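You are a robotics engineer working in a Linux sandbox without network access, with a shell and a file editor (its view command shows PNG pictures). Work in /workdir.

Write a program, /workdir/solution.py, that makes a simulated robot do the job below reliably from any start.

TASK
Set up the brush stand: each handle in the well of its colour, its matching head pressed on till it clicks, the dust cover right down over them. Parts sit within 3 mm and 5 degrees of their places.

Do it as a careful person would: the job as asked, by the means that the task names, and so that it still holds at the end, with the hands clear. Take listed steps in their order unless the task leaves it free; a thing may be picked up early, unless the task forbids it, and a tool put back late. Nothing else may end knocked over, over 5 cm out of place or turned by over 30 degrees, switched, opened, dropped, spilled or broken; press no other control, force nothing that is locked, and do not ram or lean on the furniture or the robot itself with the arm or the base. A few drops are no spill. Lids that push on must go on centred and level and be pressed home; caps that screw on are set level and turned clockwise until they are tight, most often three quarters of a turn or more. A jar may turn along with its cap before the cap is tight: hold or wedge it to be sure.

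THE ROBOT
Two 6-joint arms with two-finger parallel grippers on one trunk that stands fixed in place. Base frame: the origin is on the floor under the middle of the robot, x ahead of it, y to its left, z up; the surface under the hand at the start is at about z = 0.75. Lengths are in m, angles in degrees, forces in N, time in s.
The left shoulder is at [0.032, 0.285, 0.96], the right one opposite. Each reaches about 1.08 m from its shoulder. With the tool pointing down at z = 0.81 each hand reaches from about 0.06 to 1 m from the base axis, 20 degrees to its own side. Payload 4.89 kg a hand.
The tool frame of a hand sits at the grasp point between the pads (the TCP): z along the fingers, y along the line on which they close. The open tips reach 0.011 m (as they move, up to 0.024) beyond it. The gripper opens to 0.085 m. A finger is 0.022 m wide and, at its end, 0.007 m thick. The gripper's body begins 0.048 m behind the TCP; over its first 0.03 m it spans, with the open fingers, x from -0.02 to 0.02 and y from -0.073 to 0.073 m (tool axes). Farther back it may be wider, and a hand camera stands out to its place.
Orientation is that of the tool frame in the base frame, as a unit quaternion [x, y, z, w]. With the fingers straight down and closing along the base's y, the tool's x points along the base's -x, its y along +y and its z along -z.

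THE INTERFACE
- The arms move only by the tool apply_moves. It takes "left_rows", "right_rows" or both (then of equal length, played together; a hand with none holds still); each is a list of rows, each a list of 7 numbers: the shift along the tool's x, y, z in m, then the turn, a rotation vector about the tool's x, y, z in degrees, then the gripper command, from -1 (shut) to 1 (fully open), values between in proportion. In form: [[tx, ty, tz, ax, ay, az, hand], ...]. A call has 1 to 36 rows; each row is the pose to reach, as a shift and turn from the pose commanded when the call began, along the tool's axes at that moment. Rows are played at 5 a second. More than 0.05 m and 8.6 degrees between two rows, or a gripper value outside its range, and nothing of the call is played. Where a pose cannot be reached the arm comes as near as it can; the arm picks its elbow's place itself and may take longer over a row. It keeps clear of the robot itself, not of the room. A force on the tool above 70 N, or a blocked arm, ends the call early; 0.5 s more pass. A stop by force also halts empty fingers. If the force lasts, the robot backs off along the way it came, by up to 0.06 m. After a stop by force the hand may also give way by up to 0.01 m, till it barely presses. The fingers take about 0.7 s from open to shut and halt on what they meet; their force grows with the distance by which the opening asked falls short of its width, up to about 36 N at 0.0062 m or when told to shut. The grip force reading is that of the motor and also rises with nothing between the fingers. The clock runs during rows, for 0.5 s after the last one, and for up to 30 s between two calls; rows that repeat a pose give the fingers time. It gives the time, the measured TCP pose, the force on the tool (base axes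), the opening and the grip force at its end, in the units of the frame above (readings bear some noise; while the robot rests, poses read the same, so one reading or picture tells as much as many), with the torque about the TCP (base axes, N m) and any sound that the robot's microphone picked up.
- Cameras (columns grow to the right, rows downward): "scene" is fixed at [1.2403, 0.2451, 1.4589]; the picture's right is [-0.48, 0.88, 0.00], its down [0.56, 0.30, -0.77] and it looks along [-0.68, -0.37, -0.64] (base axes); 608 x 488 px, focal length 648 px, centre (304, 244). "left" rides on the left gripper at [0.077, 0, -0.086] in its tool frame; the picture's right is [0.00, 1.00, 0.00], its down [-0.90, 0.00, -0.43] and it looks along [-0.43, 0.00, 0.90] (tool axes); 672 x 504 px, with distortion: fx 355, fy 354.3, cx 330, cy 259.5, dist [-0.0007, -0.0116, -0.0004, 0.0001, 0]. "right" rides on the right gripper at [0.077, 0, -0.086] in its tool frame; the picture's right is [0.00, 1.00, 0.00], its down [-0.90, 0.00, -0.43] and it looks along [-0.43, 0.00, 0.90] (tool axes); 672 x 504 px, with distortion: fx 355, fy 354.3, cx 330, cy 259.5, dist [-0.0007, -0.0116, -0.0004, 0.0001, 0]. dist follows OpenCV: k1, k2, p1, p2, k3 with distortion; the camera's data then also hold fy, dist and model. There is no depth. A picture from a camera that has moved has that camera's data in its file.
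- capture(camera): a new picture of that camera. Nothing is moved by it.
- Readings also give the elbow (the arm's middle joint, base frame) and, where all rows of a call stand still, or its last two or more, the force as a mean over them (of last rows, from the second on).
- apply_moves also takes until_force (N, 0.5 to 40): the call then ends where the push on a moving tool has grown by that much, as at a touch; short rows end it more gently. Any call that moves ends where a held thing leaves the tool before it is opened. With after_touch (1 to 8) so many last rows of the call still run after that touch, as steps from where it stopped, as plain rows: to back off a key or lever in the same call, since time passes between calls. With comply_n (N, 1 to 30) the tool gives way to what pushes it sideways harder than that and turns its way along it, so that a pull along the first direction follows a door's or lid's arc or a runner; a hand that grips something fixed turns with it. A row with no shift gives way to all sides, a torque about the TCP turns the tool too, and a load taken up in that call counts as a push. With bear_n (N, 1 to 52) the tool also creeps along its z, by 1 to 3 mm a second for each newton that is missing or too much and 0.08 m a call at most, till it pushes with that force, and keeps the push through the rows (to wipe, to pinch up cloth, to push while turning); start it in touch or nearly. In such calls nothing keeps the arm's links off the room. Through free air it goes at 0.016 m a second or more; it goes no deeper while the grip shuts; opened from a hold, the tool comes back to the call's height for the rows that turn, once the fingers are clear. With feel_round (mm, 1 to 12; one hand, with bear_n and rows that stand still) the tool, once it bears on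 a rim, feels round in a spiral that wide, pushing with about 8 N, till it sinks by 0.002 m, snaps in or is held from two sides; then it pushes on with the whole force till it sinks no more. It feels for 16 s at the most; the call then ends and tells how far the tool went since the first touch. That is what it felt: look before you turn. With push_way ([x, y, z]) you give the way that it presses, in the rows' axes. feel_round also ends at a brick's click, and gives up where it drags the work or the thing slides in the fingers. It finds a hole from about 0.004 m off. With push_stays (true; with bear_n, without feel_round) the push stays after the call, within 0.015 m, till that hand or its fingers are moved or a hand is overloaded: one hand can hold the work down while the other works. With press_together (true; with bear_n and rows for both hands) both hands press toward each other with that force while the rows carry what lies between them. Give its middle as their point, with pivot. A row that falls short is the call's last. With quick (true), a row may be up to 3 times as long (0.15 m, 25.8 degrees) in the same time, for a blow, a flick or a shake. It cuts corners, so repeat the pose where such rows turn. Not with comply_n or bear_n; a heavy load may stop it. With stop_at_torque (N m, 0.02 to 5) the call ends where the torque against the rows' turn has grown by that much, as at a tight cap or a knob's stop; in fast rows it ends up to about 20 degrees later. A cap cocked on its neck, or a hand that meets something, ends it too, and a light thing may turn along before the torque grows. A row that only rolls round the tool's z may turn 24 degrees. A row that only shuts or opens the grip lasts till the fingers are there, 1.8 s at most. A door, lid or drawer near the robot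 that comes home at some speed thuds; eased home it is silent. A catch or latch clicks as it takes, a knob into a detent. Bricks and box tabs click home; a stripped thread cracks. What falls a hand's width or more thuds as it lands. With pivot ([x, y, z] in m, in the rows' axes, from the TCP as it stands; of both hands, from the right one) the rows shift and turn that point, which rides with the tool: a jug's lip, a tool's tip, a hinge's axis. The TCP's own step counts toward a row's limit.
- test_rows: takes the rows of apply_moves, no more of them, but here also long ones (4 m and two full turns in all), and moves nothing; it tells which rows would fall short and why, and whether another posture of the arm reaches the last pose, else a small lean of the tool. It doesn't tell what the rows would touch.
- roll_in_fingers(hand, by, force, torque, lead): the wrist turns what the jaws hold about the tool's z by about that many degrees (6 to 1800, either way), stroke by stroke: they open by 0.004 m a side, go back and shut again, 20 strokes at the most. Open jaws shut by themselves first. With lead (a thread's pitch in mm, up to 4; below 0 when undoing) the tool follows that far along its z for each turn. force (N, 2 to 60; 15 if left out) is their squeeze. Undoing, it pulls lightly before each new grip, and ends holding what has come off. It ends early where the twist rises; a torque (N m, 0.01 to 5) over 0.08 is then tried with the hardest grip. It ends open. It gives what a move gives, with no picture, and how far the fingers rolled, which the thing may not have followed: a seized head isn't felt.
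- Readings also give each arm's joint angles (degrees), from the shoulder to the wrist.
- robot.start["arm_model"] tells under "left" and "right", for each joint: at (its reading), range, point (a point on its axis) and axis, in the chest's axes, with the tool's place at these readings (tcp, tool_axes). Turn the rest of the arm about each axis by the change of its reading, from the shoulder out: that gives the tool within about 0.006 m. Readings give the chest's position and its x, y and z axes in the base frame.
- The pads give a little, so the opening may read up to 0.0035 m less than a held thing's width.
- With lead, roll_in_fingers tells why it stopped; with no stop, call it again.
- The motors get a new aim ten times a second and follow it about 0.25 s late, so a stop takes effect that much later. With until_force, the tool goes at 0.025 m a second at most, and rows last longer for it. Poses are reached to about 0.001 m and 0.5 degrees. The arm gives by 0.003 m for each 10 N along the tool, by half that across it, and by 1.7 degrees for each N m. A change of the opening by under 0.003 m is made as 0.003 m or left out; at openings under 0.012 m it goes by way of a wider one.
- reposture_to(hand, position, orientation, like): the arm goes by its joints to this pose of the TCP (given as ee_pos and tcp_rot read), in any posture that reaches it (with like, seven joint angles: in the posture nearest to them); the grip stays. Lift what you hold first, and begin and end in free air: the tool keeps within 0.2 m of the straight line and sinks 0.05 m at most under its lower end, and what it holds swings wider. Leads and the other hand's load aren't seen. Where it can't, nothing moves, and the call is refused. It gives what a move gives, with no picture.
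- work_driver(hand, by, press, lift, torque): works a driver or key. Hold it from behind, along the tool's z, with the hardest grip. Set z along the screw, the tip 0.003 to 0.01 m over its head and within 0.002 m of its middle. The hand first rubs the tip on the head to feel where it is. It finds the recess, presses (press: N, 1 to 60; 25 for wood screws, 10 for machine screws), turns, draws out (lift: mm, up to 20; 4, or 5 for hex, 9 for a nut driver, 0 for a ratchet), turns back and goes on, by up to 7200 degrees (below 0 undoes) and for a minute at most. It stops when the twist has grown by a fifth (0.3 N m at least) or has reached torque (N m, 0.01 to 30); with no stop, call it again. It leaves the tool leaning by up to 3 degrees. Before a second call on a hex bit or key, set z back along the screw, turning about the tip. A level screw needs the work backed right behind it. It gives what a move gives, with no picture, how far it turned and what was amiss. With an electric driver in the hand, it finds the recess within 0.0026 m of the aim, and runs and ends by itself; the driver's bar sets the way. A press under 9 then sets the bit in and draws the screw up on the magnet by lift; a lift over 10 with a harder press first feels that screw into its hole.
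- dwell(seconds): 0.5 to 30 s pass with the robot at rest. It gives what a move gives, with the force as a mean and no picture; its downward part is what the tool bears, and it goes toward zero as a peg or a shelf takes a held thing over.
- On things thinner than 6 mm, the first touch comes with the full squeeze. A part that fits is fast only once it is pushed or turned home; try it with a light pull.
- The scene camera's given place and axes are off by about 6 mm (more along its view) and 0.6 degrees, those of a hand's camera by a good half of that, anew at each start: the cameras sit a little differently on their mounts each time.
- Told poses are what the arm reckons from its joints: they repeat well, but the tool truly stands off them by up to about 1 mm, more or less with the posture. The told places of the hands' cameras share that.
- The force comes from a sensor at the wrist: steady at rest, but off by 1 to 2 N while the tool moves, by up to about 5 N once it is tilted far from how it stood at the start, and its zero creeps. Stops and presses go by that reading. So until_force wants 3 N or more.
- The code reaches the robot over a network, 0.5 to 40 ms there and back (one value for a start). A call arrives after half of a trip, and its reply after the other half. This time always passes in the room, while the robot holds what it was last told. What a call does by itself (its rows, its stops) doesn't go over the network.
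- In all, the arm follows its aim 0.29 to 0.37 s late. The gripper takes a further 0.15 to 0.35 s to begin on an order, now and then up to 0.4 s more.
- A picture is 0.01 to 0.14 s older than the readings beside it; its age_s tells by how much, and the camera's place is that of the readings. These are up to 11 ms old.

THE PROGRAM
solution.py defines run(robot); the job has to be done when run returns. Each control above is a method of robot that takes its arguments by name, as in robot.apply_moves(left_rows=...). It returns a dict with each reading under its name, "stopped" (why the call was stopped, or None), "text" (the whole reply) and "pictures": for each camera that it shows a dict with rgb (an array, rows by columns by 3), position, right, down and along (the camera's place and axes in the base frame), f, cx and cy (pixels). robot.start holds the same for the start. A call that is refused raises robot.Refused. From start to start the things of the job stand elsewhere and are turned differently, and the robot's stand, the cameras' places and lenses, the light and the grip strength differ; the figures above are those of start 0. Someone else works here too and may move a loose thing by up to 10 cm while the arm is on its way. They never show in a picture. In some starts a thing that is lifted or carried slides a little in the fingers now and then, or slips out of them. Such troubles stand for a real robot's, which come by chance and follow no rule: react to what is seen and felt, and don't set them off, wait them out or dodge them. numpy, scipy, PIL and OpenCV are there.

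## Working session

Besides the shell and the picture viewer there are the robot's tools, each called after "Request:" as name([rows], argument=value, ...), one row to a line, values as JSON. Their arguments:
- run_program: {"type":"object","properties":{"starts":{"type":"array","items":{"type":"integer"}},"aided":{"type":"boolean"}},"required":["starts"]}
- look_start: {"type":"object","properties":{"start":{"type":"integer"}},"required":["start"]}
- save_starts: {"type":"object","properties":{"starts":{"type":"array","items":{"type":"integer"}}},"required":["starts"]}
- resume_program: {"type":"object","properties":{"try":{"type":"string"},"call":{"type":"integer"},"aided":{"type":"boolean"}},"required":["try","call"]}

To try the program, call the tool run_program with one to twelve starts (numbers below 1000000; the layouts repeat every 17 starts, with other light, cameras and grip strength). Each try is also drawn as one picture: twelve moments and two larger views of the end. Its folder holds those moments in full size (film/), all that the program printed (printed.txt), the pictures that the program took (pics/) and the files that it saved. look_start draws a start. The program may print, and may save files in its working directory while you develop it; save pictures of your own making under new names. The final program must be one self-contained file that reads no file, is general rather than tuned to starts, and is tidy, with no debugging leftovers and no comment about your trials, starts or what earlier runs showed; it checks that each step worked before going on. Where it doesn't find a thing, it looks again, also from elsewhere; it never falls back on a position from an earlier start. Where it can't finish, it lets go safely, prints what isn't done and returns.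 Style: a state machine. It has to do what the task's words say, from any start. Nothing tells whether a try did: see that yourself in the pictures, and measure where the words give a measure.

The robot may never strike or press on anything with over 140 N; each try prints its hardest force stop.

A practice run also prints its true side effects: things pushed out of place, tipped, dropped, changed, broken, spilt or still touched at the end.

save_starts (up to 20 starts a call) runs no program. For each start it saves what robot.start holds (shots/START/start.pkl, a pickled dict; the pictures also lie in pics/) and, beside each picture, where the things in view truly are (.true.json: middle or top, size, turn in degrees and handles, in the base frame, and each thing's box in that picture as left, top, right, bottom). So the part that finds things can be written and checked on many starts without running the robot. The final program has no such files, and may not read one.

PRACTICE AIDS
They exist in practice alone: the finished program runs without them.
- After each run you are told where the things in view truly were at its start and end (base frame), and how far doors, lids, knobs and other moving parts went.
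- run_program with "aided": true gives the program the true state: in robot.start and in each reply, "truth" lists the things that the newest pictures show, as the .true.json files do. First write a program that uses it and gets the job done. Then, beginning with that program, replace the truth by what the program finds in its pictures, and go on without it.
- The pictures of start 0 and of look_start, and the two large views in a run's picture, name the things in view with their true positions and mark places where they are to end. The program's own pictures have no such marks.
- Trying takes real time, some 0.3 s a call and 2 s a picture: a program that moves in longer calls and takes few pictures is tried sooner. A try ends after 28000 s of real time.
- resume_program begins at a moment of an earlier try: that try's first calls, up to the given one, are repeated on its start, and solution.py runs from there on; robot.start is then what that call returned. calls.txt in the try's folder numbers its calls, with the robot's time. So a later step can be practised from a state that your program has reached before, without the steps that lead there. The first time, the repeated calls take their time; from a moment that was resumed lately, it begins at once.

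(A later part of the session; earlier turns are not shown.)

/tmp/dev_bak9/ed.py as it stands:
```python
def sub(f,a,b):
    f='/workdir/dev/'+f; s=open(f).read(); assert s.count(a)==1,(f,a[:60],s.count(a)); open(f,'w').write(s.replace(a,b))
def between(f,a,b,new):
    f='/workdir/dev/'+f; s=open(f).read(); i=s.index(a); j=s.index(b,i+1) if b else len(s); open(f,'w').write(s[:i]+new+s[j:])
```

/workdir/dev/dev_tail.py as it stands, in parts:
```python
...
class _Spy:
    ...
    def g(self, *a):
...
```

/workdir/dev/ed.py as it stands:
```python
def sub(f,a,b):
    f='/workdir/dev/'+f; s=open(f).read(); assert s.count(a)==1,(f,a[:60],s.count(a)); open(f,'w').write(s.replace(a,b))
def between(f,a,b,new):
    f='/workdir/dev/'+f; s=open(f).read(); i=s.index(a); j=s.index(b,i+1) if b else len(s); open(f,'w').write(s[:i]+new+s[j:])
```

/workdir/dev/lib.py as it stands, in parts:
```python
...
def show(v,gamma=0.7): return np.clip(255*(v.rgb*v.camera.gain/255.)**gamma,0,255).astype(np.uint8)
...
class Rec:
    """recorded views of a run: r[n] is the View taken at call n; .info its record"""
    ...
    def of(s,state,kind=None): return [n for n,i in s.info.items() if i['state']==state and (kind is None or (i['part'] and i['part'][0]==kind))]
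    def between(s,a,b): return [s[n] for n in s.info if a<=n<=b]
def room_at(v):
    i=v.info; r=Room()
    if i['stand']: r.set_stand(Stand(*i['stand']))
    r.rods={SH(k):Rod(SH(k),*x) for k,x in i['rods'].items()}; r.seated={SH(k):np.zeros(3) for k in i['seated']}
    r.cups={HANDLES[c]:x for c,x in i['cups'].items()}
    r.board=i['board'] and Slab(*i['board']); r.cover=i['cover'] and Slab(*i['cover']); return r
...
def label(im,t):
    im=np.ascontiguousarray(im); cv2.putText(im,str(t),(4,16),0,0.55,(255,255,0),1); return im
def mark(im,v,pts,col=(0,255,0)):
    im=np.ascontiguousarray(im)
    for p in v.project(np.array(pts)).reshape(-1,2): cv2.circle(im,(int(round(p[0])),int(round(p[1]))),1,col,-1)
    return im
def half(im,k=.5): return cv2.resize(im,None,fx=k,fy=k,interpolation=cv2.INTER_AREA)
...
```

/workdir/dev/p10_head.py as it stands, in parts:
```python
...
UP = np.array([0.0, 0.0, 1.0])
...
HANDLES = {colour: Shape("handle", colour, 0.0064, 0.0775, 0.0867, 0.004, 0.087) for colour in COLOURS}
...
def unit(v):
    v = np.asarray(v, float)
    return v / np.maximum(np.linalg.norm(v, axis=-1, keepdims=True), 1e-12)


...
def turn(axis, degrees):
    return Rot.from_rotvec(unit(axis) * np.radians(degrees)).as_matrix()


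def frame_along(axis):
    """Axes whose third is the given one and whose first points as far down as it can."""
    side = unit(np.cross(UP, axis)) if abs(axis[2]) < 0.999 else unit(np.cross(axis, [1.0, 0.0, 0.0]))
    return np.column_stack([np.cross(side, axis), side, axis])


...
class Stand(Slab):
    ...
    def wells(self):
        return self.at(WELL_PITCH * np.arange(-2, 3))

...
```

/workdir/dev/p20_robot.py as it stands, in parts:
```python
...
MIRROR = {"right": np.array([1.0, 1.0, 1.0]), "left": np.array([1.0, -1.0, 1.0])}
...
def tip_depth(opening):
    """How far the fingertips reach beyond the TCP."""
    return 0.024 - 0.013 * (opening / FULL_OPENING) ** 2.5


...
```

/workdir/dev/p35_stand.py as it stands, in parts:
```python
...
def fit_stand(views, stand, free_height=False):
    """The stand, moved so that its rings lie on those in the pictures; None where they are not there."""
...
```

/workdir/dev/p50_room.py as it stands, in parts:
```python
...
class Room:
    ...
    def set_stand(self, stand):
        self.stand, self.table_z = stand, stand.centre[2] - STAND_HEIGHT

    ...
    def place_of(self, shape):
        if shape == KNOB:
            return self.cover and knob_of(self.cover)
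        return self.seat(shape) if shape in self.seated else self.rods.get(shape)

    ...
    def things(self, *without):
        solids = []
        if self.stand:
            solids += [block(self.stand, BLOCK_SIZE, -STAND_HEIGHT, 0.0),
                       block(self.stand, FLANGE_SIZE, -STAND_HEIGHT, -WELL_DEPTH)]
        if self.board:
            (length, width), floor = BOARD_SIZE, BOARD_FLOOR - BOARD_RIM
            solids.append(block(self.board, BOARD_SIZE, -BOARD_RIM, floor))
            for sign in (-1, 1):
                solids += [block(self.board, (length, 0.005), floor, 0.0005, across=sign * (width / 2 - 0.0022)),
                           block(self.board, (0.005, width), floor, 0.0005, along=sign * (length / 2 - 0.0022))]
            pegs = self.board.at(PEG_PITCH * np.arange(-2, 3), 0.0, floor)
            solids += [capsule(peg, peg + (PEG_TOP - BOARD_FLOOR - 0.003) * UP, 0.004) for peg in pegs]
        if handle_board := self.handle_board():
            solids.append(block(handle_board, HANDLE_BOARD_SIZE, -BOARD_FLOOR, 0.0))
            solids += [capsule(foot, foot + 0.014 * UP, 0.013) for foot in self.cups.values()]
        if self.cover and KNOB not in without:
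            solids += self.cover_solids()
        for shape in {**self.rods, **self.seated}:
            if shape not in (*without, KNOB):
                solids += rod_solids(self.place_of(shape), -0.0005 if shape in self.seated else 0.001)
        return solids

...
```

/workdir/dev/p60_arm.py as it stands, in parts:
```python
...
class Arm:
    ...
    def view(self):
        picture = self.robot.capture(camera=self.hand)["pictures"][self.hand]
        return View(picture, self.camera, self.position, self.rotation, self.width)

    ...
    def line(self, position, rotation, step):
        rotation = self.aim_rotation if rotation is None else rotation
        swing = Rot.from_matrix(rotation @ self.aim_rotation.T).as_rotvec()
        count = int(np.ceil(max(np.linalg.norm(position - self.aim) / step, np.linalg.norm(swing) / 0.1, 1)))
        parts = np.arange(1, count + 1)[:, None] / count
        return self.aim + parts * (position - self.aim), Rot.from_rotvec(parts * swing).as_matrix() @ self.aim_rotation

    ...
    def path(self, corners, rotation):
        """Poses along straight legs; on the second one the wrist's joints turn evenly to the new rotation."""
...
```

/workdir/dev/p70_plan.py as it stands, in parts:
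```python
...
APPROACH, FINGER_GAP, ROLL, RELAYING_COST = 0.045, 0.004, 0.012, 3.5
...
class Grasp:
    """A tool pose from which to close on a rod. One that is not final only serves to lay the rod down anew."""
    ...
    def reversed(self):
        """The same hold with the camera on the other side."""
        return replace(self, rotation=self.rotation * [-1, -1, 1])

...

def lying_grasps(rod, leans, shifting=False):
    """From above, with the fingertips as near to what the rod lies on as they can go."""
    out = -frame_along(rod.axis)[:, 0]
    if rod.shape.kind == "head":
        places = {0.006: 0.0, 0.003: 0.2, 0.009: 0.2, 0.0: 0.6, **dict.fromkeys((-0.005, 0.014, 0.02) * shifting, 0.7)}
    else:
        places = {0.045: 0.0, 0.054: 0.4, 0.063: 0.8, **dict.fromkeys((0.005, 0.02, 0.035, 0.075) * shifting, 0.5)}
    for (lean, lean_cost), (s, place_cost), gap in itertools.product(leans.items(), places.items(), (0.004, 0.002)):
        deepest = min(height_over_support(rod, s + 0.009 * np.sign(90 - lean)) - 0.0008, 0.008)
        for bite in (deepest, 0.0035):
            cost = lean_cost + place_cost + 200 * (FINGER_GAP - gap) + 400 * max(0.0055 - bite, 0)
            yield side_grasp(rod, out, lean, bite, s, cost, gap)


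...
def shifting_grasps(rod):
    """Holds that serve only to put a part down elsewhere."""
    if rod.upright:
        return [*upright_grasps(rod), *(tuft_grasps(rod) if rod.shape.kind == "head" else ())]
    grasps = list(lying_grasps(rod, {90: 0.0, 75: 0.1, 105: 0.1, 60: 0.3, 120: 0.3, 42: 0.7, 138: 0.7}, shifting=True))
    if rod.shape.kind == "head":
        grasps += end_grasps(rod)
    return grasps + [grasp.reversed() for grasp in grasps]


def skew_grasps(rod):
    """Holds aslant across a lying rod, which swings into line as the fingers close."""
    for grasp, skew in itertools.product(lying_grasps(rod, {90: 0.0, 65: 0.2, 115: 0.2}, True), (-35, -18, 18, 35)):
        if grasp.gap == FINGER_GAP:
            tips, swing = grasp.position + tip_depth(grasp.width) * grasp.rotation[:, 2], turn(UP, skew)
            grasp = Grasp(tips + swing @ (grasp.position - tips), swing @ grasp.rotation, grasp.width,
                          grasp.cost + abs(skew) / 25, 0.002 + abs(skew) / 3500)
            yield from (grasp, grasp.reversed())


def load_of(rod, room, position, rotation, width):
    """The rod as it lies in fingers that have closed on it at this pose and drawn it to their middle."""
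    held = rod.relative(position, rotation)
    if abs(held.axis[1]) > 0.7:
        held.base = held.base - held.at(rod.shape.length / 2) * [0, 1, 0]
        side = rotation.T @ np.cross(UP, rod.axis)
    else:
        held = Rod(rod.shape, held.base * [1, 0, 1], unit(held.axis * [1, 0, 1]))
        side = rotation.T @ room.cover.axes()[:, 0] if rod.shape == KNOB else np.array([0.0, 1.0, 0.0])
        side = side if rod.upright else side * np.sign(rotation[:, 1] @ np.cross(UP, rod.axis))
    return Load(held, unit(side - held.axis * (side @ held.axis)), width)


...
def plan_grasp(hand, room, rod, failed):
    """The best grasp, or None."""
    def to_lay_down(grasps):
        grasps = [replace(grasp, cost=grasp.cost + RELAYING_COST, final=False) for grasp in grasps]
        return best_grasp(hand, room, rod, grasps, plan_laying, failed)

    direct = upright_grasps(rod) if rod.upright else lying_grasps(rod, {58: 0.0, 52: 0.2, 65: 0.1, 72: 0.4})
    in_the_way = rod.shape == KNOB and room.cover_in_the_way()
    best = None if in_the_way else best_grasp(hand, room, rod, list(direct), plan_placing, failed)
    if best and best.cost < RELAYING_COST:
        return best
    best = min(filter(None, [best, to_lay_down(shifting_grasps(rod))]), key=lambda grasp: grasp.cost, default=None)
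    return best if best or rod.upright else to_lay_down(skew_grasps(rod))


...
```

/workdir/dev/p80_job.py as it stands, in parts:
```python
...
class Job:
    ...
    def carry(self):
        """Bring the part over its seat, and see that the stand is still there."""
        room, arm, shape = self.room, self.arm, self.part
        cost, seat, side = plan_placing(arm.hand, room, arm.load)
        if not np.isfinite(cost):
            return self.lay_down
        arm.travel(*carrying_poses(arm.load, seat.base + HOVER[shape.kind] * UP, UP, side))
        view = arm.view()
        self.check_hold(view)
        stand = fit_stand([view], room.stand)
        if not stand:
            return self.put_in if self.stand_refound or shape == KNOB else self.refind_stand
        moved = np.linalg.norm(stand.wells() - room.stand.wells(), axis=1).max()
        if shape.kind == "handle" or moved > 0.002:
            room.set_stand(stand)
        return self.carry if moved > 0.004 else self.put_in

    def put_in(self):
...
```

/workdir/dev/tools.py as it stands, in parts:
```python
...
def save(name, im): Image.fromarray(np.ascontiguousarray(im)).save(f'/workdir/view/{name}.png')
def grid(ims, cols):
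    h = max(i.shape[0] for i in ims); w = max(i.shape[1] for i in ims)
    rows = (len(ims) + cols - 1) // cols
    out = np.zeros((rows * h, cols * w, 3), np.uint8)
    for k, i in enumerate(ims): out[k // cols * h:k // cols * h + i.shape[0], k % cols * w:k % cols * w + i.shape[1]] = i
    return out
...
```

```bash
cd /workdir/dev; python3 drops.py 027 | cut -c1-200; grep -c make_room /workdir/runs/027*/log.txt; python3 t_roll.py | cut -c1-1500
```

```text
start1040 end calls 612 pics 222 t=1200 real 1178 
    teal head OK @316T<f met something on their way to it>TTP
    pink head OK @368T<f closed to 17.9 mm, which is not it>TLTP
start1042 end calls 297 pics 113 t=560 real 601 cp
    purple handle FLOOR @51
    blue handle FLOOR @120
    teal handle FLOOR @139
start1043 end calls 802 pics 272 t=1534 real 1633 
    blue handle OK @169TP<it does not go in>LTP
    teal handle SETBACKS @324T<f met something on their way to it>T<f closed to 0.0 mm, which is not it>T<it has been moved>T<f closed to 0.0 mm, which is not it>T<f closed to 0.0 mm, which is not it>
    pink head OK @481<the left arm did not get through: injected: >LTLT<it has swung round in the fingers>LTP
start1045 end calls 809 pics 287 t=1659 real 1619 
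    yellow handle OK @129TRTLTP
    teal handle SETBACKS @179TRTRTRTRTRTRTRTR
    purple head SETBACKS @531T<f met something on their way to it>T<f met something on their way to it>T<f met something on their way to it>T<f met something on their way to it>T<f met something on th
start1046 end calls 542 pics 193 t=1087 real 1083 
    purple handle FLOOR @53
    blue handle OK @152TLTLTLTP
    pink head OK @435<the right arm did not get through: injected:>LTP
start1047 end calls 539 pics 193 t=1077 real 1107 
    purple handle OK @61<the right arm did not get through: injected:>LTP
    pink handle OK @85<the right arm did not get through: injected:>LTP
    purple head FLOOR @395
start1048 end calls 667 pics 243 t=1246 real 1283 
    teal handle OK @207TP<the blue handle is not in its place>
    purple head FLOOR @343
    blue head OK @439TR<the left hand has no way to take it>TLTP
    yellow head FLOOR @529
start1049 end calls 650 pics 228 t=1354 real 1370 
    yellow head OK @333TRTRTTP
[(('handle', 'floor'), 4), (('handle', 'ok'), 34), (('handle', 'setbacks'), 2), (('head', 'floor'), 3), (('head', 'ok'), 30), (('head', 'setbacks'), 1)]
/workdir/runs/027_start1040/log.txt:0
/workdir/runs/027_start1042/log.txt:0
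/workdir/runs/027_start1043/log.txt:0
/workdir/runs/027_start1045/log.txt:1
/workdir/runs/027_start1046/log.txt:0
/workdir/runs/027_start1047/log.txt:0
/workdir/runs/027_start1048/log.txt:1
/workdir/runs/027_start1049/log.txt:1
handle 92
bl:e12h6d2 ye:e10h6d2 ye:e10h6d5 ye:e13h6d4 pi:e19h6d3 pi:e22h6d19 pu:e16h6d2 ye:e9h6d3 pi:e19h6d10 pu:e12h6d5 bl:e8h6d5 te:e9h6d5 te:e8h6d5 bl:e9h6d2 pi:e12h6d4 pu:e14h6d8 pi:e11h6d28 ye:e8h6d9 bl:e11h6d9 te:e16h6d4 pu:e14h6d13 pu:e9h6d1 pi:e7h6dFLOOR bl:e8h6d5 bl:e18h6d2 ye:e10h6d11 pi:e15h6d7 ye:e10h6d3 pu:e10h6d11 pu:e14h6dFLOOR pu:e14h6d5 te:e16h6d6 te:e13h6d0 pi:e17h6d9 pu:e17h6d1 pi:e10h6d2 pi:e17h6d15 te:e9h6d4 pi:e14h6d8 bl:e17h6d8 pi:e19h6d2 ye:e17h6d10 bl:e11h6d3 te:e13h6d1 ye:e8h6d8 te:e4h6d4 pu:e12h6d5 bl:e10h6d1 te:e12h6dFLOOR ye:e13h6d2 te:e16h6d5 pu:e13h6d11 bl:e8h6dFLOOR pi:e7h6d18 bl:e15h6d3 pi:e12h6d1 te:e10h6d7 pi:e11h6d4 pu:e12h6d10 te:e17h6d12 ye:e13h6d1 pi:e22h6d8 pu:e17h6d1 te:e18h6d4 bl:e8h6d5 bl:e11h6dFLOOR pu:e12h6d2 ye:e13h6d0 ye:e10h6d4 pu:e12h6dFLOOR pi:e14h6d24 te:e15h6d5 pu:e15h6d5 ye:e19h6d1 pu:e15h6d3 ye:e19h6d0 pu:e15h6d15 ye:e9h6d1 bl:e10h6d3 pi:e20h6d9 pi:e7h6d19 pu:e13h6d11 te:e8h8d5 te:e8h8d5 pi:e12h8d3 bl:e14h9d11 te:e8h12d4 te:e2h12dFLOOR te:e10h12d3 bl:e8h12d4 bl:e18h12d7 bl:e8h12d4
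head 79
ye:e10h3d1 ye:e10h3dFLOOR ye:e8h3d5 ye:e9h3d7 ye:e11h3d4 ye:e11h3d3 pi:e11h3d8 te:e8h3d6 te:e6h3d6 pu:e9h3dFLOOR pi:e13h3dFLOOR te:e13h4d12 pi:e12h5d3 ye:e15h5d2 ye:e10h5d1 te:e11h5d4 pi:e6h5d10 te:e15h5d9 ye:e24h5d5 pi:e11h5d5 ye:e14h5d1 pi:e10h7d4 te:e8h7d6 pu:e13h9d1 pi:e8h9dFLOOR pi:e10h9d2 te:e15h9d3 bl:e16h9d1 bl:e17h9d3 pu:e12h9d16 bl:e12h9d8 pu:e9h9dFLOOR bl:e17h9d2 bl:e17h9d3 pu:e10h9d26 pu:e11h9d4 pu:e9h9d12 pu:e15h9d2 bl:e12h9d4 bl:e8h9d8 te:e10h9d3 pu:e14h9dFLOOR pu:e13h9d3 bl:e9h10d2 bl:e8h10d1 bl:e2h11d0 ye:e13h11d5 pi:e10h11d6 bl:e14h11d1 ye:e15h11d6 bl:e11h12d5 pi:e8h12d10 te:e10h12d12 ye:e19h12d12 ye:e19h12d10 te:e20h12d12 bl:e29h12d11 pi:e9h12d1 te:e8h12d3 ye:e9h12d2 pu:e19h12d2 pi:e10h12d1 te:e23h12d10 pi:e16h12d4 pi:e17h12d9 pi:e17h12d5 pi:e16h12d10 pu:e19h12dFLOOR pu:e11h12d19 pu:e17h12d2 pi:e15h12d18 te:e23h12d9 bl:e17h12d15 ye:e18h12d16 pi:e21h12d15 ye:e18h13d6 pi:e17h13d14 pi:e21h13d12 te:e23h27d5
```

```bash
cd /workdir/runs; awk '/^\[32[0-9]\].*carry teal/,/ABANDON teal/' 027_start1043/log.txt | cut -c1-170 | head -60; echo; awk '/carry teal handle/,/ABANDON teal/' 027_start1045/log.txt | grep -v "saw \(pink\|blue\|yellow\|purple\)" | cut -c1-170 | head -44
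```

```text
[324] t=544 carry teal handle l
    [325] NOTE injected drop at row 13/19 tcp [0.8594, 0.0642, 0.8816] []
    [326] injected: the held thing left the tool []
    [326] TRUE in hand: tool [ 92.7 -35.2  46.8] world [-31.6 -35.3 -98.9] tilt 90 (thought 0)
    [326] !! Trouble: the teal handle slipped out of the fingers
[326] t=550 recover teal handle l
[327] t=552 survey teal handle l
    saw teal handle err [-0.5 -1.2 -1. ] tilt 90/90 az -78
[333] t=560 inspect teal handle l
    stand change [-3.4 -0.9  0. ] -0.49 err [ 0.3 -0.4 -0.5] 0.1
[340] t=575 locate blue handle r
    saw blue handle err [0.2 0.9 0.3] tilt 91/90 az -89
[346] t=585 take blue handle r
    saw blue handle err [0.6 0.9 0.2] tilt 90/90 az -89
    [352] TRUE in hand: tool [-0.3  0.1 -1.2] world [ 0.2 -0.9  0.8] tilt 90 (thought 90)
[353] t=598 carry blue handle r
    [354] TRUE in hand: tool [ 1.6 -0.6 -0.6] world [-1.4 -0.6 -1. ] tilt 0 (thought 0)
    stand change [2.5 2.5 0. ] 0.69 err [ 2.8  2.1 -0.5] 0.8
[355] t=606 carry blue handle r
[357] t=608 put_in blue handle r
    [359] touch 12.0: stop off seat [-0.3 -0.2 29.9] F [ 0.8 -2.6  0.1] w 12.7
    [363] touch 12.0: stop off seat [ 1.3  0.7 30.7] F [-0.1 -1.   0.7] w 12.7
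    [363] TRUE in hand: tool [ 1.6 -1.4 -1.1] world [-1.8 -1.4 -0.8] tilt 2 (thought 0)
    [367] touch 12.0: stop off seat [-1.2 -0.3  1.7] F [ 1.9 -1.9  2.4] w 12.7
[369] t=629 locate teal handle r
    saw teal handle err [-0.6 -0.1  1.4] tilt 91/90 az -77
[375] t=640 take teal handle r
    saw teal handle err [-0.4  0.2 -0.7] tilt 91/90 az -77
    [378] !! Trouble: the fingers met something on their way to the teal handle
[378] t=646 recover teal handle r
[379] t=648 survey teal handle r
[379] t=648 locate teal handle r
    saw teal handle err [-0.1  0.8 -0.8] tilt 90/90 az -78
[385] t=658 take teal handle r
    saw teal handle err [ 0.1  0.5 -0.8] tilt 90/90 az -78
    [391] TRUE MOVED handle#teal: by [ 3. -2. -1.] to [0.842, 0.027, 0.756] yaw 12.0->13.0 tilt 90->90 tcp [0.822, 0.076, 0.784]
    [391] !! Trouble: the fingers closed to 0.0 mm, which is not the teal handle
[391] t=673 recover teal handle r
    [392] TRUE MOVED handle#teal: by [-3.  0.  0.] to [0.839, 0.027, 0.756] yaw 13.0->-168.0 tilt 90->90 tcp [0.822, 0.076, 0.784]
[393] t=678 survey teal handle r
[393] t=678 locate teal handle r
    saw teal handle err [-0.9  0.4  0.2] tilt 91/90 az -77
[399] t=688 take teal handle r
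    [401] !! Trouble: the teal handle has been moved
[401] t=692 recover teal handle r
[402] t=693 survey teal handle r
[402] t=693 locate teal handle r
    saw teal handle err [0.  0.7 0.3] tilt 89/90 az -78
[408] t=703 take teal handle r
    saw teal handle err [-0.1  0.5  0.2] tilt 90/90 az -78
    [414] TRUE MOVED handle#teal: by [ 0. -2.  0.] to [0.839, 0.025, 0.756] yaw -168.0->20.0 tilt 90->90 tcp [0.826, 0.059, 0.789]
    [414] !! Trouble: the fingers closed to 0.0 mm, which is not the teal handle
[414] t=719 recover teal handle r
    [416] TRUE MOVED handle#teal: by [0. 2. 1.] to [0.839, 0.027, 0.757] yaw 20.0->18.0 tilt 90->90 tcp [0.817, 0.067, 0.808]
[416] t=723 survey teal handle r
[416] t=723 locate teal handle r
    saw teal handle err [-0.1  1.  -0.5] tilt 89/90 az -72
[422] t=734 take teal handle r
    saw teal handle err [-0.1  1.  -0.7] tilt 89/90 az -72
    [427] TRUE MOVED handle#teal: by [ 2. -2. -1.] to [0.841, 0.025, 0.756] yaw 18.0->16.0 tilt 90->90 tcp [0.818, 0.073, 0.783]

[179] t=303 carry teal handle r
    [180] NOTE injected drop at row 6/22 tcp [0.666, 0.1608, 0.8814] []
    [181] injected: the held thing left the tool []
    [181] TRUE MOVED handle#pink: by [ 4. -4. -1.] to [0.699, 0.17, 0.776] yaw 28.0->28.0 tilt 111->109 tcp [0.666, 0.161, 0.881]
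    [181] TRUE in hand: tool [62.3 35.7 66.6] world [-18.6  33.2 -90.3] tilt 90 (thought 1)
    [181] !! Trouble: the teal handle slipped out of the fingers
[181] t=308 recover teal handle r
[182] t=310 survey teal handle r
    saw teal handle err [-1.6 -0.5  0.1] tilt 91/90 az -79
[188] t=317 inspect teal handle r
[194] t=326 locate purple handle r
[200] t=341 take purple handle r
    [205] TRUE in hand: tool [0.4 0.3 0.3] world [ 0.2  0.3 -0.5] tilt 90 (thought 88)
[206] t=352 lay_down purple handle r
    [209] touch 4.0: stop off seat [-93.3 -65.8  -4.4] F [-1.  -1.1  1. ] w 12.9
    [209] TRUE in hand: tool [0.4 0.2 0.7] world [-0.2  0.  -0.8] tilt 90 (thought 90)
    [211] TRUE MOVED handle#purple: by [ 1. -1. -2.] to [0.667, -0.046, 0.756] yaw -180.0->-180.0 tilt 90->90 tcp [0.666, -0.055, 0.778]
[212] t=371 locate purple handle r
[218] t=383 take purple handle r
    [224] TRUE in hand: tool [ 0.3 -0.5  1. ] world [ 0.5 -0.8 -0.7] tilt 90 (thought 90)
[225] t=397 carry purple handle r
    [226] TRUE in hand: tool [-1.   0.4  0.8] world [1.2 0.6 0.4] tilt 0 (thought 0)
[227] t=404 put_in purple handle r
    [229] touch 12.0: stop off seat [ 0.2 -0.  -0.5] F [ 0.3 -4.1  1.9] w 12.9
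[231] t=416 locate blue handle r
[237] t=432 take blue handle r
    [242] TRUE in hand: tool [-0.   0.6 -0.1] world [0.5 0.2 0.1] tilt 100 (thought 99)
[243] t=445 lay_down blue handle r
    [245] touch 4.0: stop off seat [-101.2  196.7   -4.8] F [ 0.5 -0.1  1.1] w 12.9
    [247] TRUE MOVED handle#blue: by [ 0.  0. -2.] to [0.667, 0.054, 0.756] yaw 3.0->0.0 tilt 91->90 tcp [0.666, 0.053, 0.774]
[248] t=458 locate blue handle r
[254] t=471 take blue handle r
    [259] TRUE in hand: tool [-0.   0.1  1.3] world [ 0.1  0.6 -1.1] tilt 90 (thought 89)
[260] t=483 carry blue handle r
    stand change [-0.9 -0.2  0. ] -0.14 err [-1.1 -0.4  0.2] 0.6
[262] t=490 put_in blue handle r
    [264] touch 12.0: stop off seat [-0.1 -0.  -0.5] F [ 1.  -3.4  1.2] w 12.9
[266] t=502 locate pink handle r
[272] t=516 take pink handle r
    [277] TRUE in hand: tool [ 0.1  0.6 -0.1] world [0.3 0.5 0. ] tilt 109 (thought 110)
[278] t=527 lay_down pink handle r
    [280] touch 4.0: stop off seat [-107.  -119.7   -4.3] F [ 1.3 -0.3  1.9] w 12.9
    [282] TRUE MOVED handle#pink: by [ 0.  0. -2.] to [0.668, -0.105, 0.756] yaw 31.0->31.0 tilt 90->90 tcp [0.638, -0.056, 0.774]
[283] t=542 locate pink handle r
```

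```bash
cd /workdir/runs; grep -h "stand \|cam " 027_start1043/log.txt | cut -c1-120 | head -30; cat ../dev/p35_stand.py | sed -n 1,124p
```

```text
    stand ('blue', 'yellow', 'purple', 'teal', 'pink') err [2.1 7.2 5.4] -0.4
    stand change [-1.9 -5.9 -4.7] 0.67 err [0.3 1.3 0.7] 0.3
    stand change [-0.1 -1.7 -1.2] -0.15 err [ 0.2 -0.4 -0.5] 0.1
    cam right [ 5.1 -2.7  2.2] [0.56, -0.43, -0.25]
    cam left [-1.  -5.2 -2.1] [-0.16, 0.3, -0.37]
    stand change [1.4 0.1 0. ] -0.10 err [ 1.6 -0.2 -0.5] 0.3
    stand change [-1.  -0.2  0. ] -0.19 err [ 0.6 -0.4 -0.5] 0.1
    stand change [1.9 2.4 0. ] 0.74 err [ 2.5  2.  -0.5] 0.8
[284] t=468 refind_stand blue handle r
    stand change [-1.1  0.8  0. ] -0.69 err [ 1.3  2.8 -0.5] 0.2
    stand change [ 0.2 -0.8  0. ] 0.23 err [ 1.5  2.  -0.5] 0.4
    stand change [ 2.2 -1.5  0. ] 0.21 err [ 3.8  0.5 -0.5] 0.6
    stand change [-3.4 -0.9  0. ] -0.49 err [ 0.3 -0.4 -0.5] 0.1
    stand change [2.5 2.5 0. ] 0.69 err [ 2.8  2.1 -0.5] 0.8
    stand change [-2.2 -2.3  0. ] -0.24 err [ 0.9 -0.5 -0.5] 0.4
    stand change [1.3 2.8 0. ] 0.33 err [ 2.1  2.1 -0.5] 0.6
    stand change [ 0.1 -1.1  0. ] -0.15 err [ 2.3  1.  -0.5] 0.5
    stand change [1.4 0.7 0. ] -0.68 err [ 1.6  1.7 -0.5] -0.2


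# ---------------------------------------------------------------- finding the stand

RING = heading(np.arange(0.0, 360.0, 11.25))


def find_stand(view, top_z, least_rings):
    """The row of five coloured rings on a light ground, anywhere in the picture."""
    plan = Plan(view.at_height(view.centre - [0, 50], top_z)[0], 0.36)
    radius = np.hypot(*np.mgrid[-9:10, -9:10]) * Plan.STEP
    band, around = ((radius > low) & (radius < high) for low, high in [(0.008, 0.0125), (0.0155, 0.0185)])
    band, around = (k.astype(np.float32) / k.sum() for k in (band, around))
    _, sat, val = view.hsv()
    ground = cv2.filter2D(plan.of(view, ramp(val, 0.25, 0.4) * (1 - ramp(sat, 0.2, 0.35))), -1, around)
    rings = []
    for colour in COLOURS:
        mask = plan.of(view, view.mask(colour))
        rings.append(np.maximum(cv2.filter2D(mask, -1, band) - cv2.filter2D(mask, -1, around), 0) * ground)
    offsets = np.column_stack([WELL_PITCH * np.arange(-2, 3), np.zeros(5)])
    _, centre, yaw = plan.best(np.max(rings, axis=0), offsets, np.ones(5), np.arange(0, 180, 1.5))
    cells = (Stand(centre, yaw).wells() - plan.points[0, 0])[:, :2] / Plan.STEP
    table = np.array([sample(ring.astype(np.float32), cells) for ring in rings]).T
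    wells, colours = linear_sum_assignment(-table)
    if np.sum(table[wells, colours] > 0.2) < least_rings:
        return None
    if colours[0] > colours[-1]:
        yaw, colours = yaw + 180, colours[::-1]
    return Stand(centre, yaw, tuple(COLOURS[k] for k in colours))


def ring_edges(view, centre, colour, reach):
    """The points of a ring's outer edge that the picture shows clearly: ways out, pixels and normals."""
    pixels, normals = outline_normals(view, centre + RING_RADIUS * RING, np.cross(UP, RING), RING)
    edges, fall = find_edges(view.strength(colour), pixels, normals, reach)
    good = (fall > max(0.5 * np.percentile(fall, 80), 0.02)) & (sample(view.free(), pixels) > 0.99)
    return RING[good], edges[good], normals[good]


def ring_misfit(view, centre, found, radius=RING_RADIUS):
    ways, edges, normals = found
    return dot(view.project(centre + radius * ways) - edges, normals)[:, 0]


def fit_stand(views, stand, free_height=False):
    """The stand, moved so that its rings lie on those in the pictures; None where they are not there."""
    def posed(x):
        return Stand(np.array([x[0], x[1], x[2] if free_height else stand.centre[2]]), x[3], stand.colours)

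    def misfit(x):
        wells = posed(x).wells()
        rings = [ring_misfit(view, wells[k], ring, x[4]) for view, k, ring in found]
        return np.concatenate(rings + [[10 * (x[2] - stand.centre[2])]])

    x = np.array([*stand.centre, stand.yaw, RING_RADIUS])
    for reach in (6, 4, 2):
        found = [(view, k, ring_edges(view, well, stand.colours[k], reach))
                 for view in views for k, well in enumerate(posed(x).wells())]
        if len({k for _, k, ring in found if len(ring[0]) >= 10}) < 2:
            return None
        x = least_squares(misfit, x, loss="cauchy", f_scale=reach / 5, x_scale=[1e-3, 1e-3, 1e-3, 1, 1e-3]).x
    close = np.abs(misfit(x)) < 1.0
    return posed(x) if close.sum() >= 35 and close.mean() > 0.6 and abs(x[4] - RING_RADIUS) < 0.0015 else None


def ring_centres(view, stand):
    """The pixel of the middle of each ring that is seen whole, by the well's number."""
    centres = {}
    for k, (well, colour) in enumerate(zip(stand.wells(), stand.colours)):
        x = np.array([*well[:2], RING_RADIUS])
        for reach in (4, 2):
            found = ring_edges(view, np.array([*x[:2], well[2]]), colour, reach)
            if len(found[0]) < 27:
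                break
            fit = least_squares(lambda x: ring_misfit(view, np.array([*x[:2], well[2]]), found, x[2]), x,
                                loss="soft_l1", f_scale=0.3)
            x = fit.x
        else:
            if np.sqrt(np.mean(fit.fun ** 2)) < 0.5:
                centres[k] = view.project([*x[:2], well[2]])
    return centres


def balance_white(view, stand):
    """Set the camera's gains so that the stand's top is grey."""
    along, across = np.meshgrid(np.linspace(-0.09, 0.09, 40), [-0.021, -0.018, 0.018, 0.021])
    pixels = view.project(stand.at(along.ravel(), across.ravel()))
    white = np.median(sample(view.rgb.astype(np.float32), pixels[sample(view.free(), pixels) > 0.99]), axis=0)
    view.camera.gain = (white.mean() / white).astype(np.float32)
    view.maps.clear()


def spot_stand(view, top_z):
    """The stand in a picture of a camera whose mount and white balance are not yet known, or None."""
    gain, stand = view.camera.gain, find_stand(view, top_z, 3)
    if stand:
        balance_white(view, stand)
        stand = find_stand(view, top_z, 5)
    stand = stand and fit_stand([view], stand, free_height=True)
    if not stand:
        view.camera.gain = gain
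        view.maps.clear()
    return stand


def calibrate(camera, sightings, stand, stand_slack):
    """Find the camera's mount and the stand from ring centres seen from several sides; None if they disagree.

    The table's stated height is trusted as long as the pictures do not clearly speak against it."""
    def misfit(x):
        camera.correction = x[:6]
        wells, errors = Stand(x[6:9], x[9]).wells(), []
        for view, centres in sightings:
            view.place_camera()
            errors += [view.project(wells[k]) - pixel for k, pixel in centres.items()]
        height = 5 * np.tanh((x[8] - TABLE_Z - STAND_HEIGHT) / 0.003)
        return np.concatenate(errors + [x[:3] * 75, x[3:6] * 40, (x[6:8] - stand.centre[:2]) / stand_slack, [height]])

    start = np.concatenate([camera.correction, stand.centre, [stand.yaw]])
    fit = least_squares(misfit, start, x_scale=[1e-3] * 9 + [1])
    if np.sqrt(np.mean(misfit(fit.x)[:-9] ** 2)) > 0.9:
        misfit(start)
        return None
    return Stand(fit.x[6:9], fit.x[9], stand.colours)
```

```bash
cd /workdir/runs; awk '/carry teal handle/,/ABANDON teal/' 027_start1045/log.txt | awk '/roll_out teal/{c++} c>=1' | cut -c1-150 | head -24; cd ../dev; python3 - <<'EOF'
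import sys; sys.path.insert(0,'/workdir/dev')
from lib import *
r=Rec('027_start1045'); ns=[n for n,i in r.info.items() if i['part']==('handle','teal') and i['state']=='locate' and n>180]
r2=Rec('027_start1043'); ns2=[n for n,i in r2.info.items() if i['part']==('handle','teal') and i['state']=='locate' and n>330]
v=r2[354]; room=room_at(v)
n3=[n for n,i in r.info.items() if i['part']==('head','purple') and i['state']=='locate' and n>531]
ims=[label(half(show(x),.66),x.n) for x in [r[ns[1]],r[ns[-2]],r2[ns2[1]],r[n3[1]],r[n3[0]]]]+[label(half(mark(show(v),v,room.stand.wells()),.66),354)]
save('a',grid(ims,3))
EOF
```

```text
[374] t=754 roll_out teal handle r
    [378] TRUE MOVED handle#teal: by [-5. -1. -1.] to [0.649, 0.194, 0.764] yaw -170.0->-170.0 tilt 90->90 tcp [0.618, 0.222, 0.787]
[380] t=771 locate teal handle r
    saw teal handle err [-0.3 -0.7  2.1] tilt 88/90 az -80
[386] t=780 take teal handle r
[386] t=780 roll_out teal handle r
    [390] TRUE MOVED handle#teal: by [-2.  0.  0.] to [0.647, 0.194, 0.764] yaw -170.0->-172.0 tilt 90->90 tcp [0.628, 0.166, 0.791]
[392] t=798 locate teal handle r
    saw teal handle err [-0.8 -0.7  0.8] tilt 90/90 az -82
[398] t=808 take teal handle r
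[398] t=808 roll_out teal handle r
[404] t=825 locate teal handle r
    saw teal handle err [-0.8 -1.   0.7] tilt 90/90 az -82
[410] t=832 take teal handle r
[410] t=832 roll_out teal handle r
[416] t=851 locate teal handle r
    saw teal handle err [-0.4 -0.3  0.6] tilt 90/90 az -82
[422] t=859 take teal handle r
[422] t=859 roll_out teal handle r
[428] t=878 locate teal handle r
    saw teal handle err [-0.8 -0.3  0.9] tilt 91/90 az -81
[434] t=886 take teal handle r
[434] t=886 roll_out teal handle r
[440] t=904 locate teal handle rTraceback (most recent call last):
  File "<stdin>", line 5, in <module>
  File "/workdir/dev/lib.py", line 44, in __getitem__
    i=s.info[n]; f=s.files[s.index[n]]; assert i['hand'] in f
      ~~~~~~^^^
KeyError: 354
```

View /workdir/view/a.png

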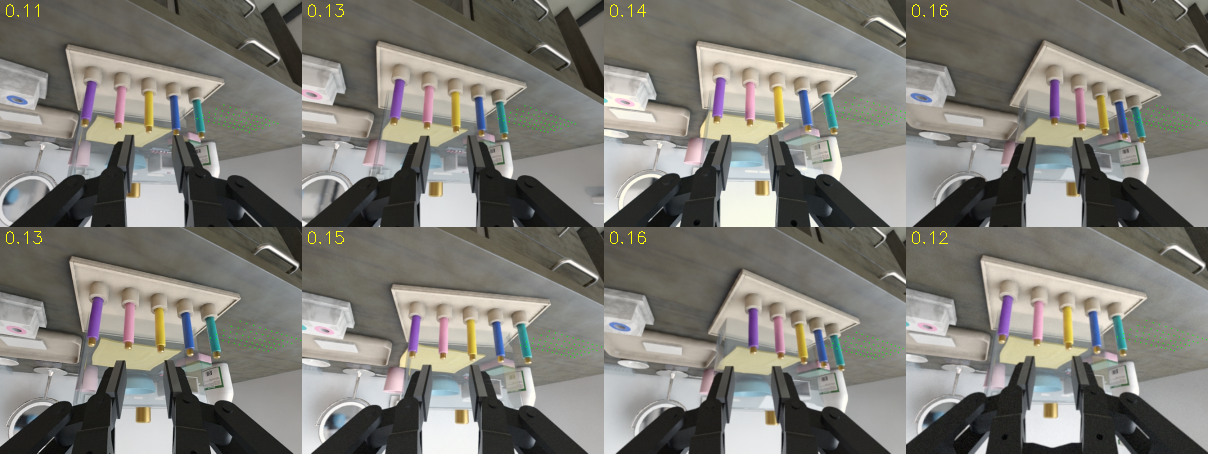

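```bash
cd /workdir/dev; cat > t_sv.py <<'EOF'
from lib import *
from multiprocessing import Pool
def one(run):
    r=Rec(run); out=[]
    for n in r.of('carry'):
        v=r[n]; room=room_at(v); t=v.info['truth'].get('brush stand')
        if not t or not v.info['load']: continue
        s=fit_stand([v],room.stand)
        el=np.degrees(np.arcsin(unit(v.eye-room.stand.centre)[2])); e=lambda s:np.hypot(*(s.centre-t['centre'])[:2])*1000
        out.append((v.info['part'][0],el,e(s) if s else -1,e(room.stand), s and np.linalg.norm(s.wells()-room.stand.wells(),axis=1).max()*1000))
    return out
if __name__=='__main__':
    runs=[d.split('/')[-1] for p in('016','017','026','027') for d in sorted(glob.glob(f'/workdir/runs/{p}*'))]
    R=sum(Pool(2).map(one,runs),[])
    for k in('handle','head','cover'):
        for lo,hi in[(0,15),(15,20),(20,25),(25,30),(30,40),(40,50),(50,90)]:
            x=[r for r in R if r[0]==k and lo<=r[1]<hi]; g=[r for r in x if r[2]>=0]
            if x: print(k,lo,hi,len(x),'none',len(x)-len(g),*(['err',np.percentile([r[2] for r in g],[50,90,100]).round(1),'before',np.percentile([r[3] for r in g],[50,90,100]).round(1),'moved',np.percentile([r[4] for r in g],[50,90,100]).round(1)] if g else []))
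EOF
python3 t_sv.py; python3 - <<'EOF'
import sys; sys.path.insert(0,'/workdir/dev')
from lib import *
r=Rec('027_start1045'); ns=[n for n,i in r.info.items() if i['part']==('handle','teal') and i['state']=='locate' and n>180]
r2=Rec('027_start1043'); ns2=[n for n,i in r2.info.items() if i['part']==('handle','teal') and i['state']=='locate' and n>330]
v=r2[355]; room=room_at(v)
n3=[n for n,i in r.info.items() if i['part']==('head','purple') and i['state']=='locate' and n>531]
ims=[label(half(show(x),.66),x.n) for x in [r[ns[1]],r[ns[-2]],r2[ns2[1]],r[n3[1]],r[n3[0]]]]+[label(half(mark(show(v),v,room.stand.wells()),.66),355)]
save('a',grid(ims,3))
EOF
```

```text
handle 0 15 1 none 0 err [1. 1. 1.] before [1.2 1.2 1.2] moved [1.2 1.2 1.2]
handle 15 20 12 none 0 err [2.3 3.6 3.8] before [1.1 2.5 3.5] moved [1.  3.7 4.2]
handle 20 25 44 none 0 err [0.7 1.8 3. ] before [0.6 1.7 1.9] moved [0.6 1.5 2.4]
handle 25 30 5 none 0 err [1.  1.6 1.8] before [1.1 2.1 2.4] moved [0.7 0.8 0.8]
handle 30 40 50 none 0 err [0.8 1.3 2.4] before [0.7 1.3 2. ] moved [0.5 1.  1.4]
handle 40 50 37 none 0 err [0.6 1.3 2. ] before [0.5 1.2 1.8] moved [0.7 1.3 1.8]
handle 50 90 2 none 2
head 0 15 1 none 0 err [0.2 0.2 0.2] before [0.9 0.9 0.9] moved [0.9 0.9 0.9]
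head 15 20 2 none 0 err [1.5 2.1 2.2] before [1.3 1.7 1.9] moved [0.8 0.9 0.9]
head 20 25 14 none 0 err [1.  1.8 2.4] before [0.5 1.6 1.7] moved [0.9 1.5 1.8]
head 25 30 44 none 0 err [0.7 2.2 3.9] before [0.7 1.8 3. ] moved [0.6 1.5 3.2]
head 30 40 75 none 0 err [0.8 1.3 2.6] before [0.6 1.4 2.4] moved [0.6 1.  1.8]
cover 50 90 20 none 15 err [0.9 1.3 1.4] before [0.8 1.2 1.3] moved [0.4 0.9 1.1]
```

View /workdir/view/a.png

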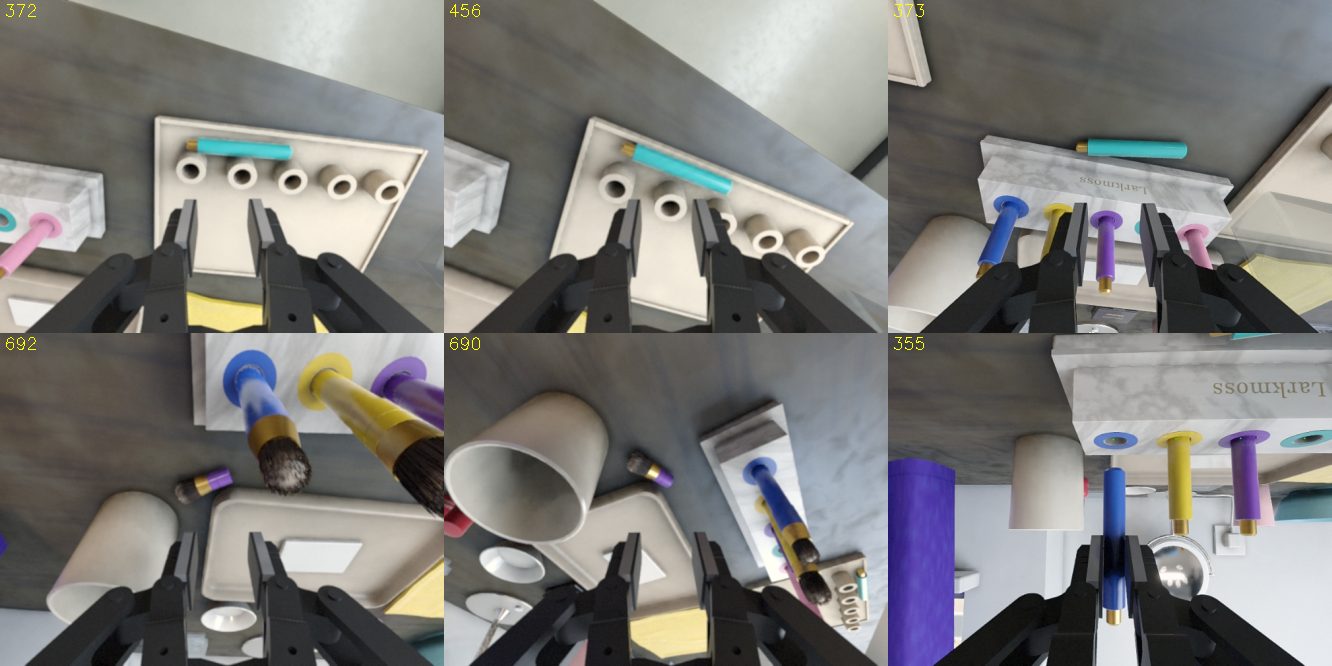

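```bash
cd /workdir/dev; python3 - <<'EOF'
from ed import *
sub('p80_job.py','''        if shape.kind == "handle" or moved > 0.002:
            room.set_stand(stand)
        return self.carry if moved > 0.004 else self.put_in
''','''        steepness = unit(view.eye - stand.centre)[2]
        if moved * steepness > 0.0013 or (shape.kind == "handle" and steepness > 0.5):
            room.set_stand(stand)
        return self.carry if moved > 0.004 and moved * steepness > 0.0013 else self.put_in
''')
between('p70_plan.py','def lying_grasps(','    for (lean, lean_cost)','''def lying_grasps(rod, leans, spacing=None):
    """From above, with the fingertips as near to what the rod lies on as they can go.

    With a spacing there are also holds all along the rod, at places that far apart."""
    out = -frame_along(rod.axis)[:, 0]
    if rod.shape.kind == "head":
        places, span = {0.006: 0.0, 0.003: 0.2, 0.009: 0.2, 0.0: 0.6}, (-0.005, 0.0201)
    else:
        places, span = {0.045: 0.0, 0.054: 0.4, 0.063: 0.8}, (0.005, 0.0751)
    if spacing:
        places = {**dict.fromkeys(np.arange(*span, spacing * (span[1] - span[0])), 0.6), **places}
''')
EOF
cp /tmp/dev_bak9/p70_plan.py /tmp/p70_old.py; python3 - <<'EOF'
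import sys; sys.path.insert(0,'/workdir/dev')
from ed import *
between('p70_plan.py','def lying_grasps(','    for (lean, lean_cost)','''def lying_grasps(rod, leans, more_places=0):
    """From above, with the fingertips as near to what the rod lies on as they can go.

    Beside the places that suit the seat, more may be spread all along the rod."""
    out = -frame_along(rod.axis)[:, 0]
    if rod.shape.kind == "head":
        places, span = {0.006: 0.0, 0.003: 0.2, 0.009: 0.2, 0.0: 0.6}, (-0.005, 0.02)
    else:
        places, span = {0.045: 0.0, 0.054: 0.4, 0.063: 0.8}, (0.005, 0.075)
    places = {**dict.fromkeys(np.linspace(*span, more_places), 0.6), **places}
''')
sub('p70_plan.py','138: 0.7}, shifting=True))','138: 0.7}, 5))')
between('p70_plan.py','def skew_grasps(','def load_of(','''def tight_grasps(rod):
    """Holds for a lying rod that is hemmed in: at any gap beside it, or aslant so that it swings into line."""
    grasps = [grasp for grasp in lying_grasps(rod, {90: 0.0}, 36) if grasp.gap < FINGER_GAP]
    for grasp, skew in itertools.product(lying_grasps(rod, {90: 0.0, 65: 0.2, 115: 0.2}, 5), (-35, -18, 18, 35)):
        if grasp.gap == FINGER_GAP:
            tips, swing = grasp.position + tip_depth(grasp.width) * grasp.rotation[:, 2], turn(UP, skew)
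            grasps.append(Grasp(tips + swing @ (grasp.position - tips), swing @ grasp.rotation, grasp.width,
                                grasp.cost + abs(skew) / 25, 0.002 + abs(skew) / 3500))
    return grasps + [grasp.reversed() for grasp in grasps]


''')
sub('p70_plan.py','to_lay_down(skew_grasps(rod))','to_lay_down(tight_grasps(rod))')
sub('p50_room.py','foot + 0.014 * UP, 0.013)','foot + 0.014 * UP, 0.0125)')
EOF
cat > t_new2.py <<'EOF'
from lib import *
def plans(room,sh):
    out=[]
    for hand in MIRROR:
        t0=time.time(); g=plan_grasp(hand,room,room.place_of(sh),[]); out.append((g and (round(float(g.cost),1),g.final,round(g.gap,4)),round(time.time()-t0,1)))
    return out
r=Rec('027_start1045'); ns=[n for n,i in r.info.items() if i['part']==('handle','teal') and i['state']=='locate' and n>180]
for n in ns[3::3]:
    room=room_at(r[n]); sh=HANDLES['teal']; print(n,room.rods[sh].base*1000,plans(room,sh))
EOF
python3 t_new2.py
```

```text
382 [633.86 235.04 764.81] [((1.8, True, 0.004), 0.1), ((1.7, True, 0.004), 0.1)]
394 [629.6  234.16 764.59] [((0.9, True, 0.002), 0.1), ((0.9, True, 0.004), 0.1)]
406 [627.88 234.57 765.06] [((0.3, True, 0.004), 0.1), ((0.3, True, 0.004), 0.1)]
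418 [627.87 234.3  764.93] [((0.3, True, 0.004), 0.1), ((0.3, True, 0.004), 0.1)]
430 [628.42 235.04 764.6 ] [((0.4, True, 0.004), 0.1), ((0.4, True, 0.004), 0.1)]
442 [627.81 234.87 765.37] [((0.3, True, 0.004), 0.1), ((0.3, True, 0.004), 0.1)]
454 [628.18 234.4  764.6 ] [((0.3, True, 0.004), 0.1), ((0.3, True, 0.004), 0.1)]
```

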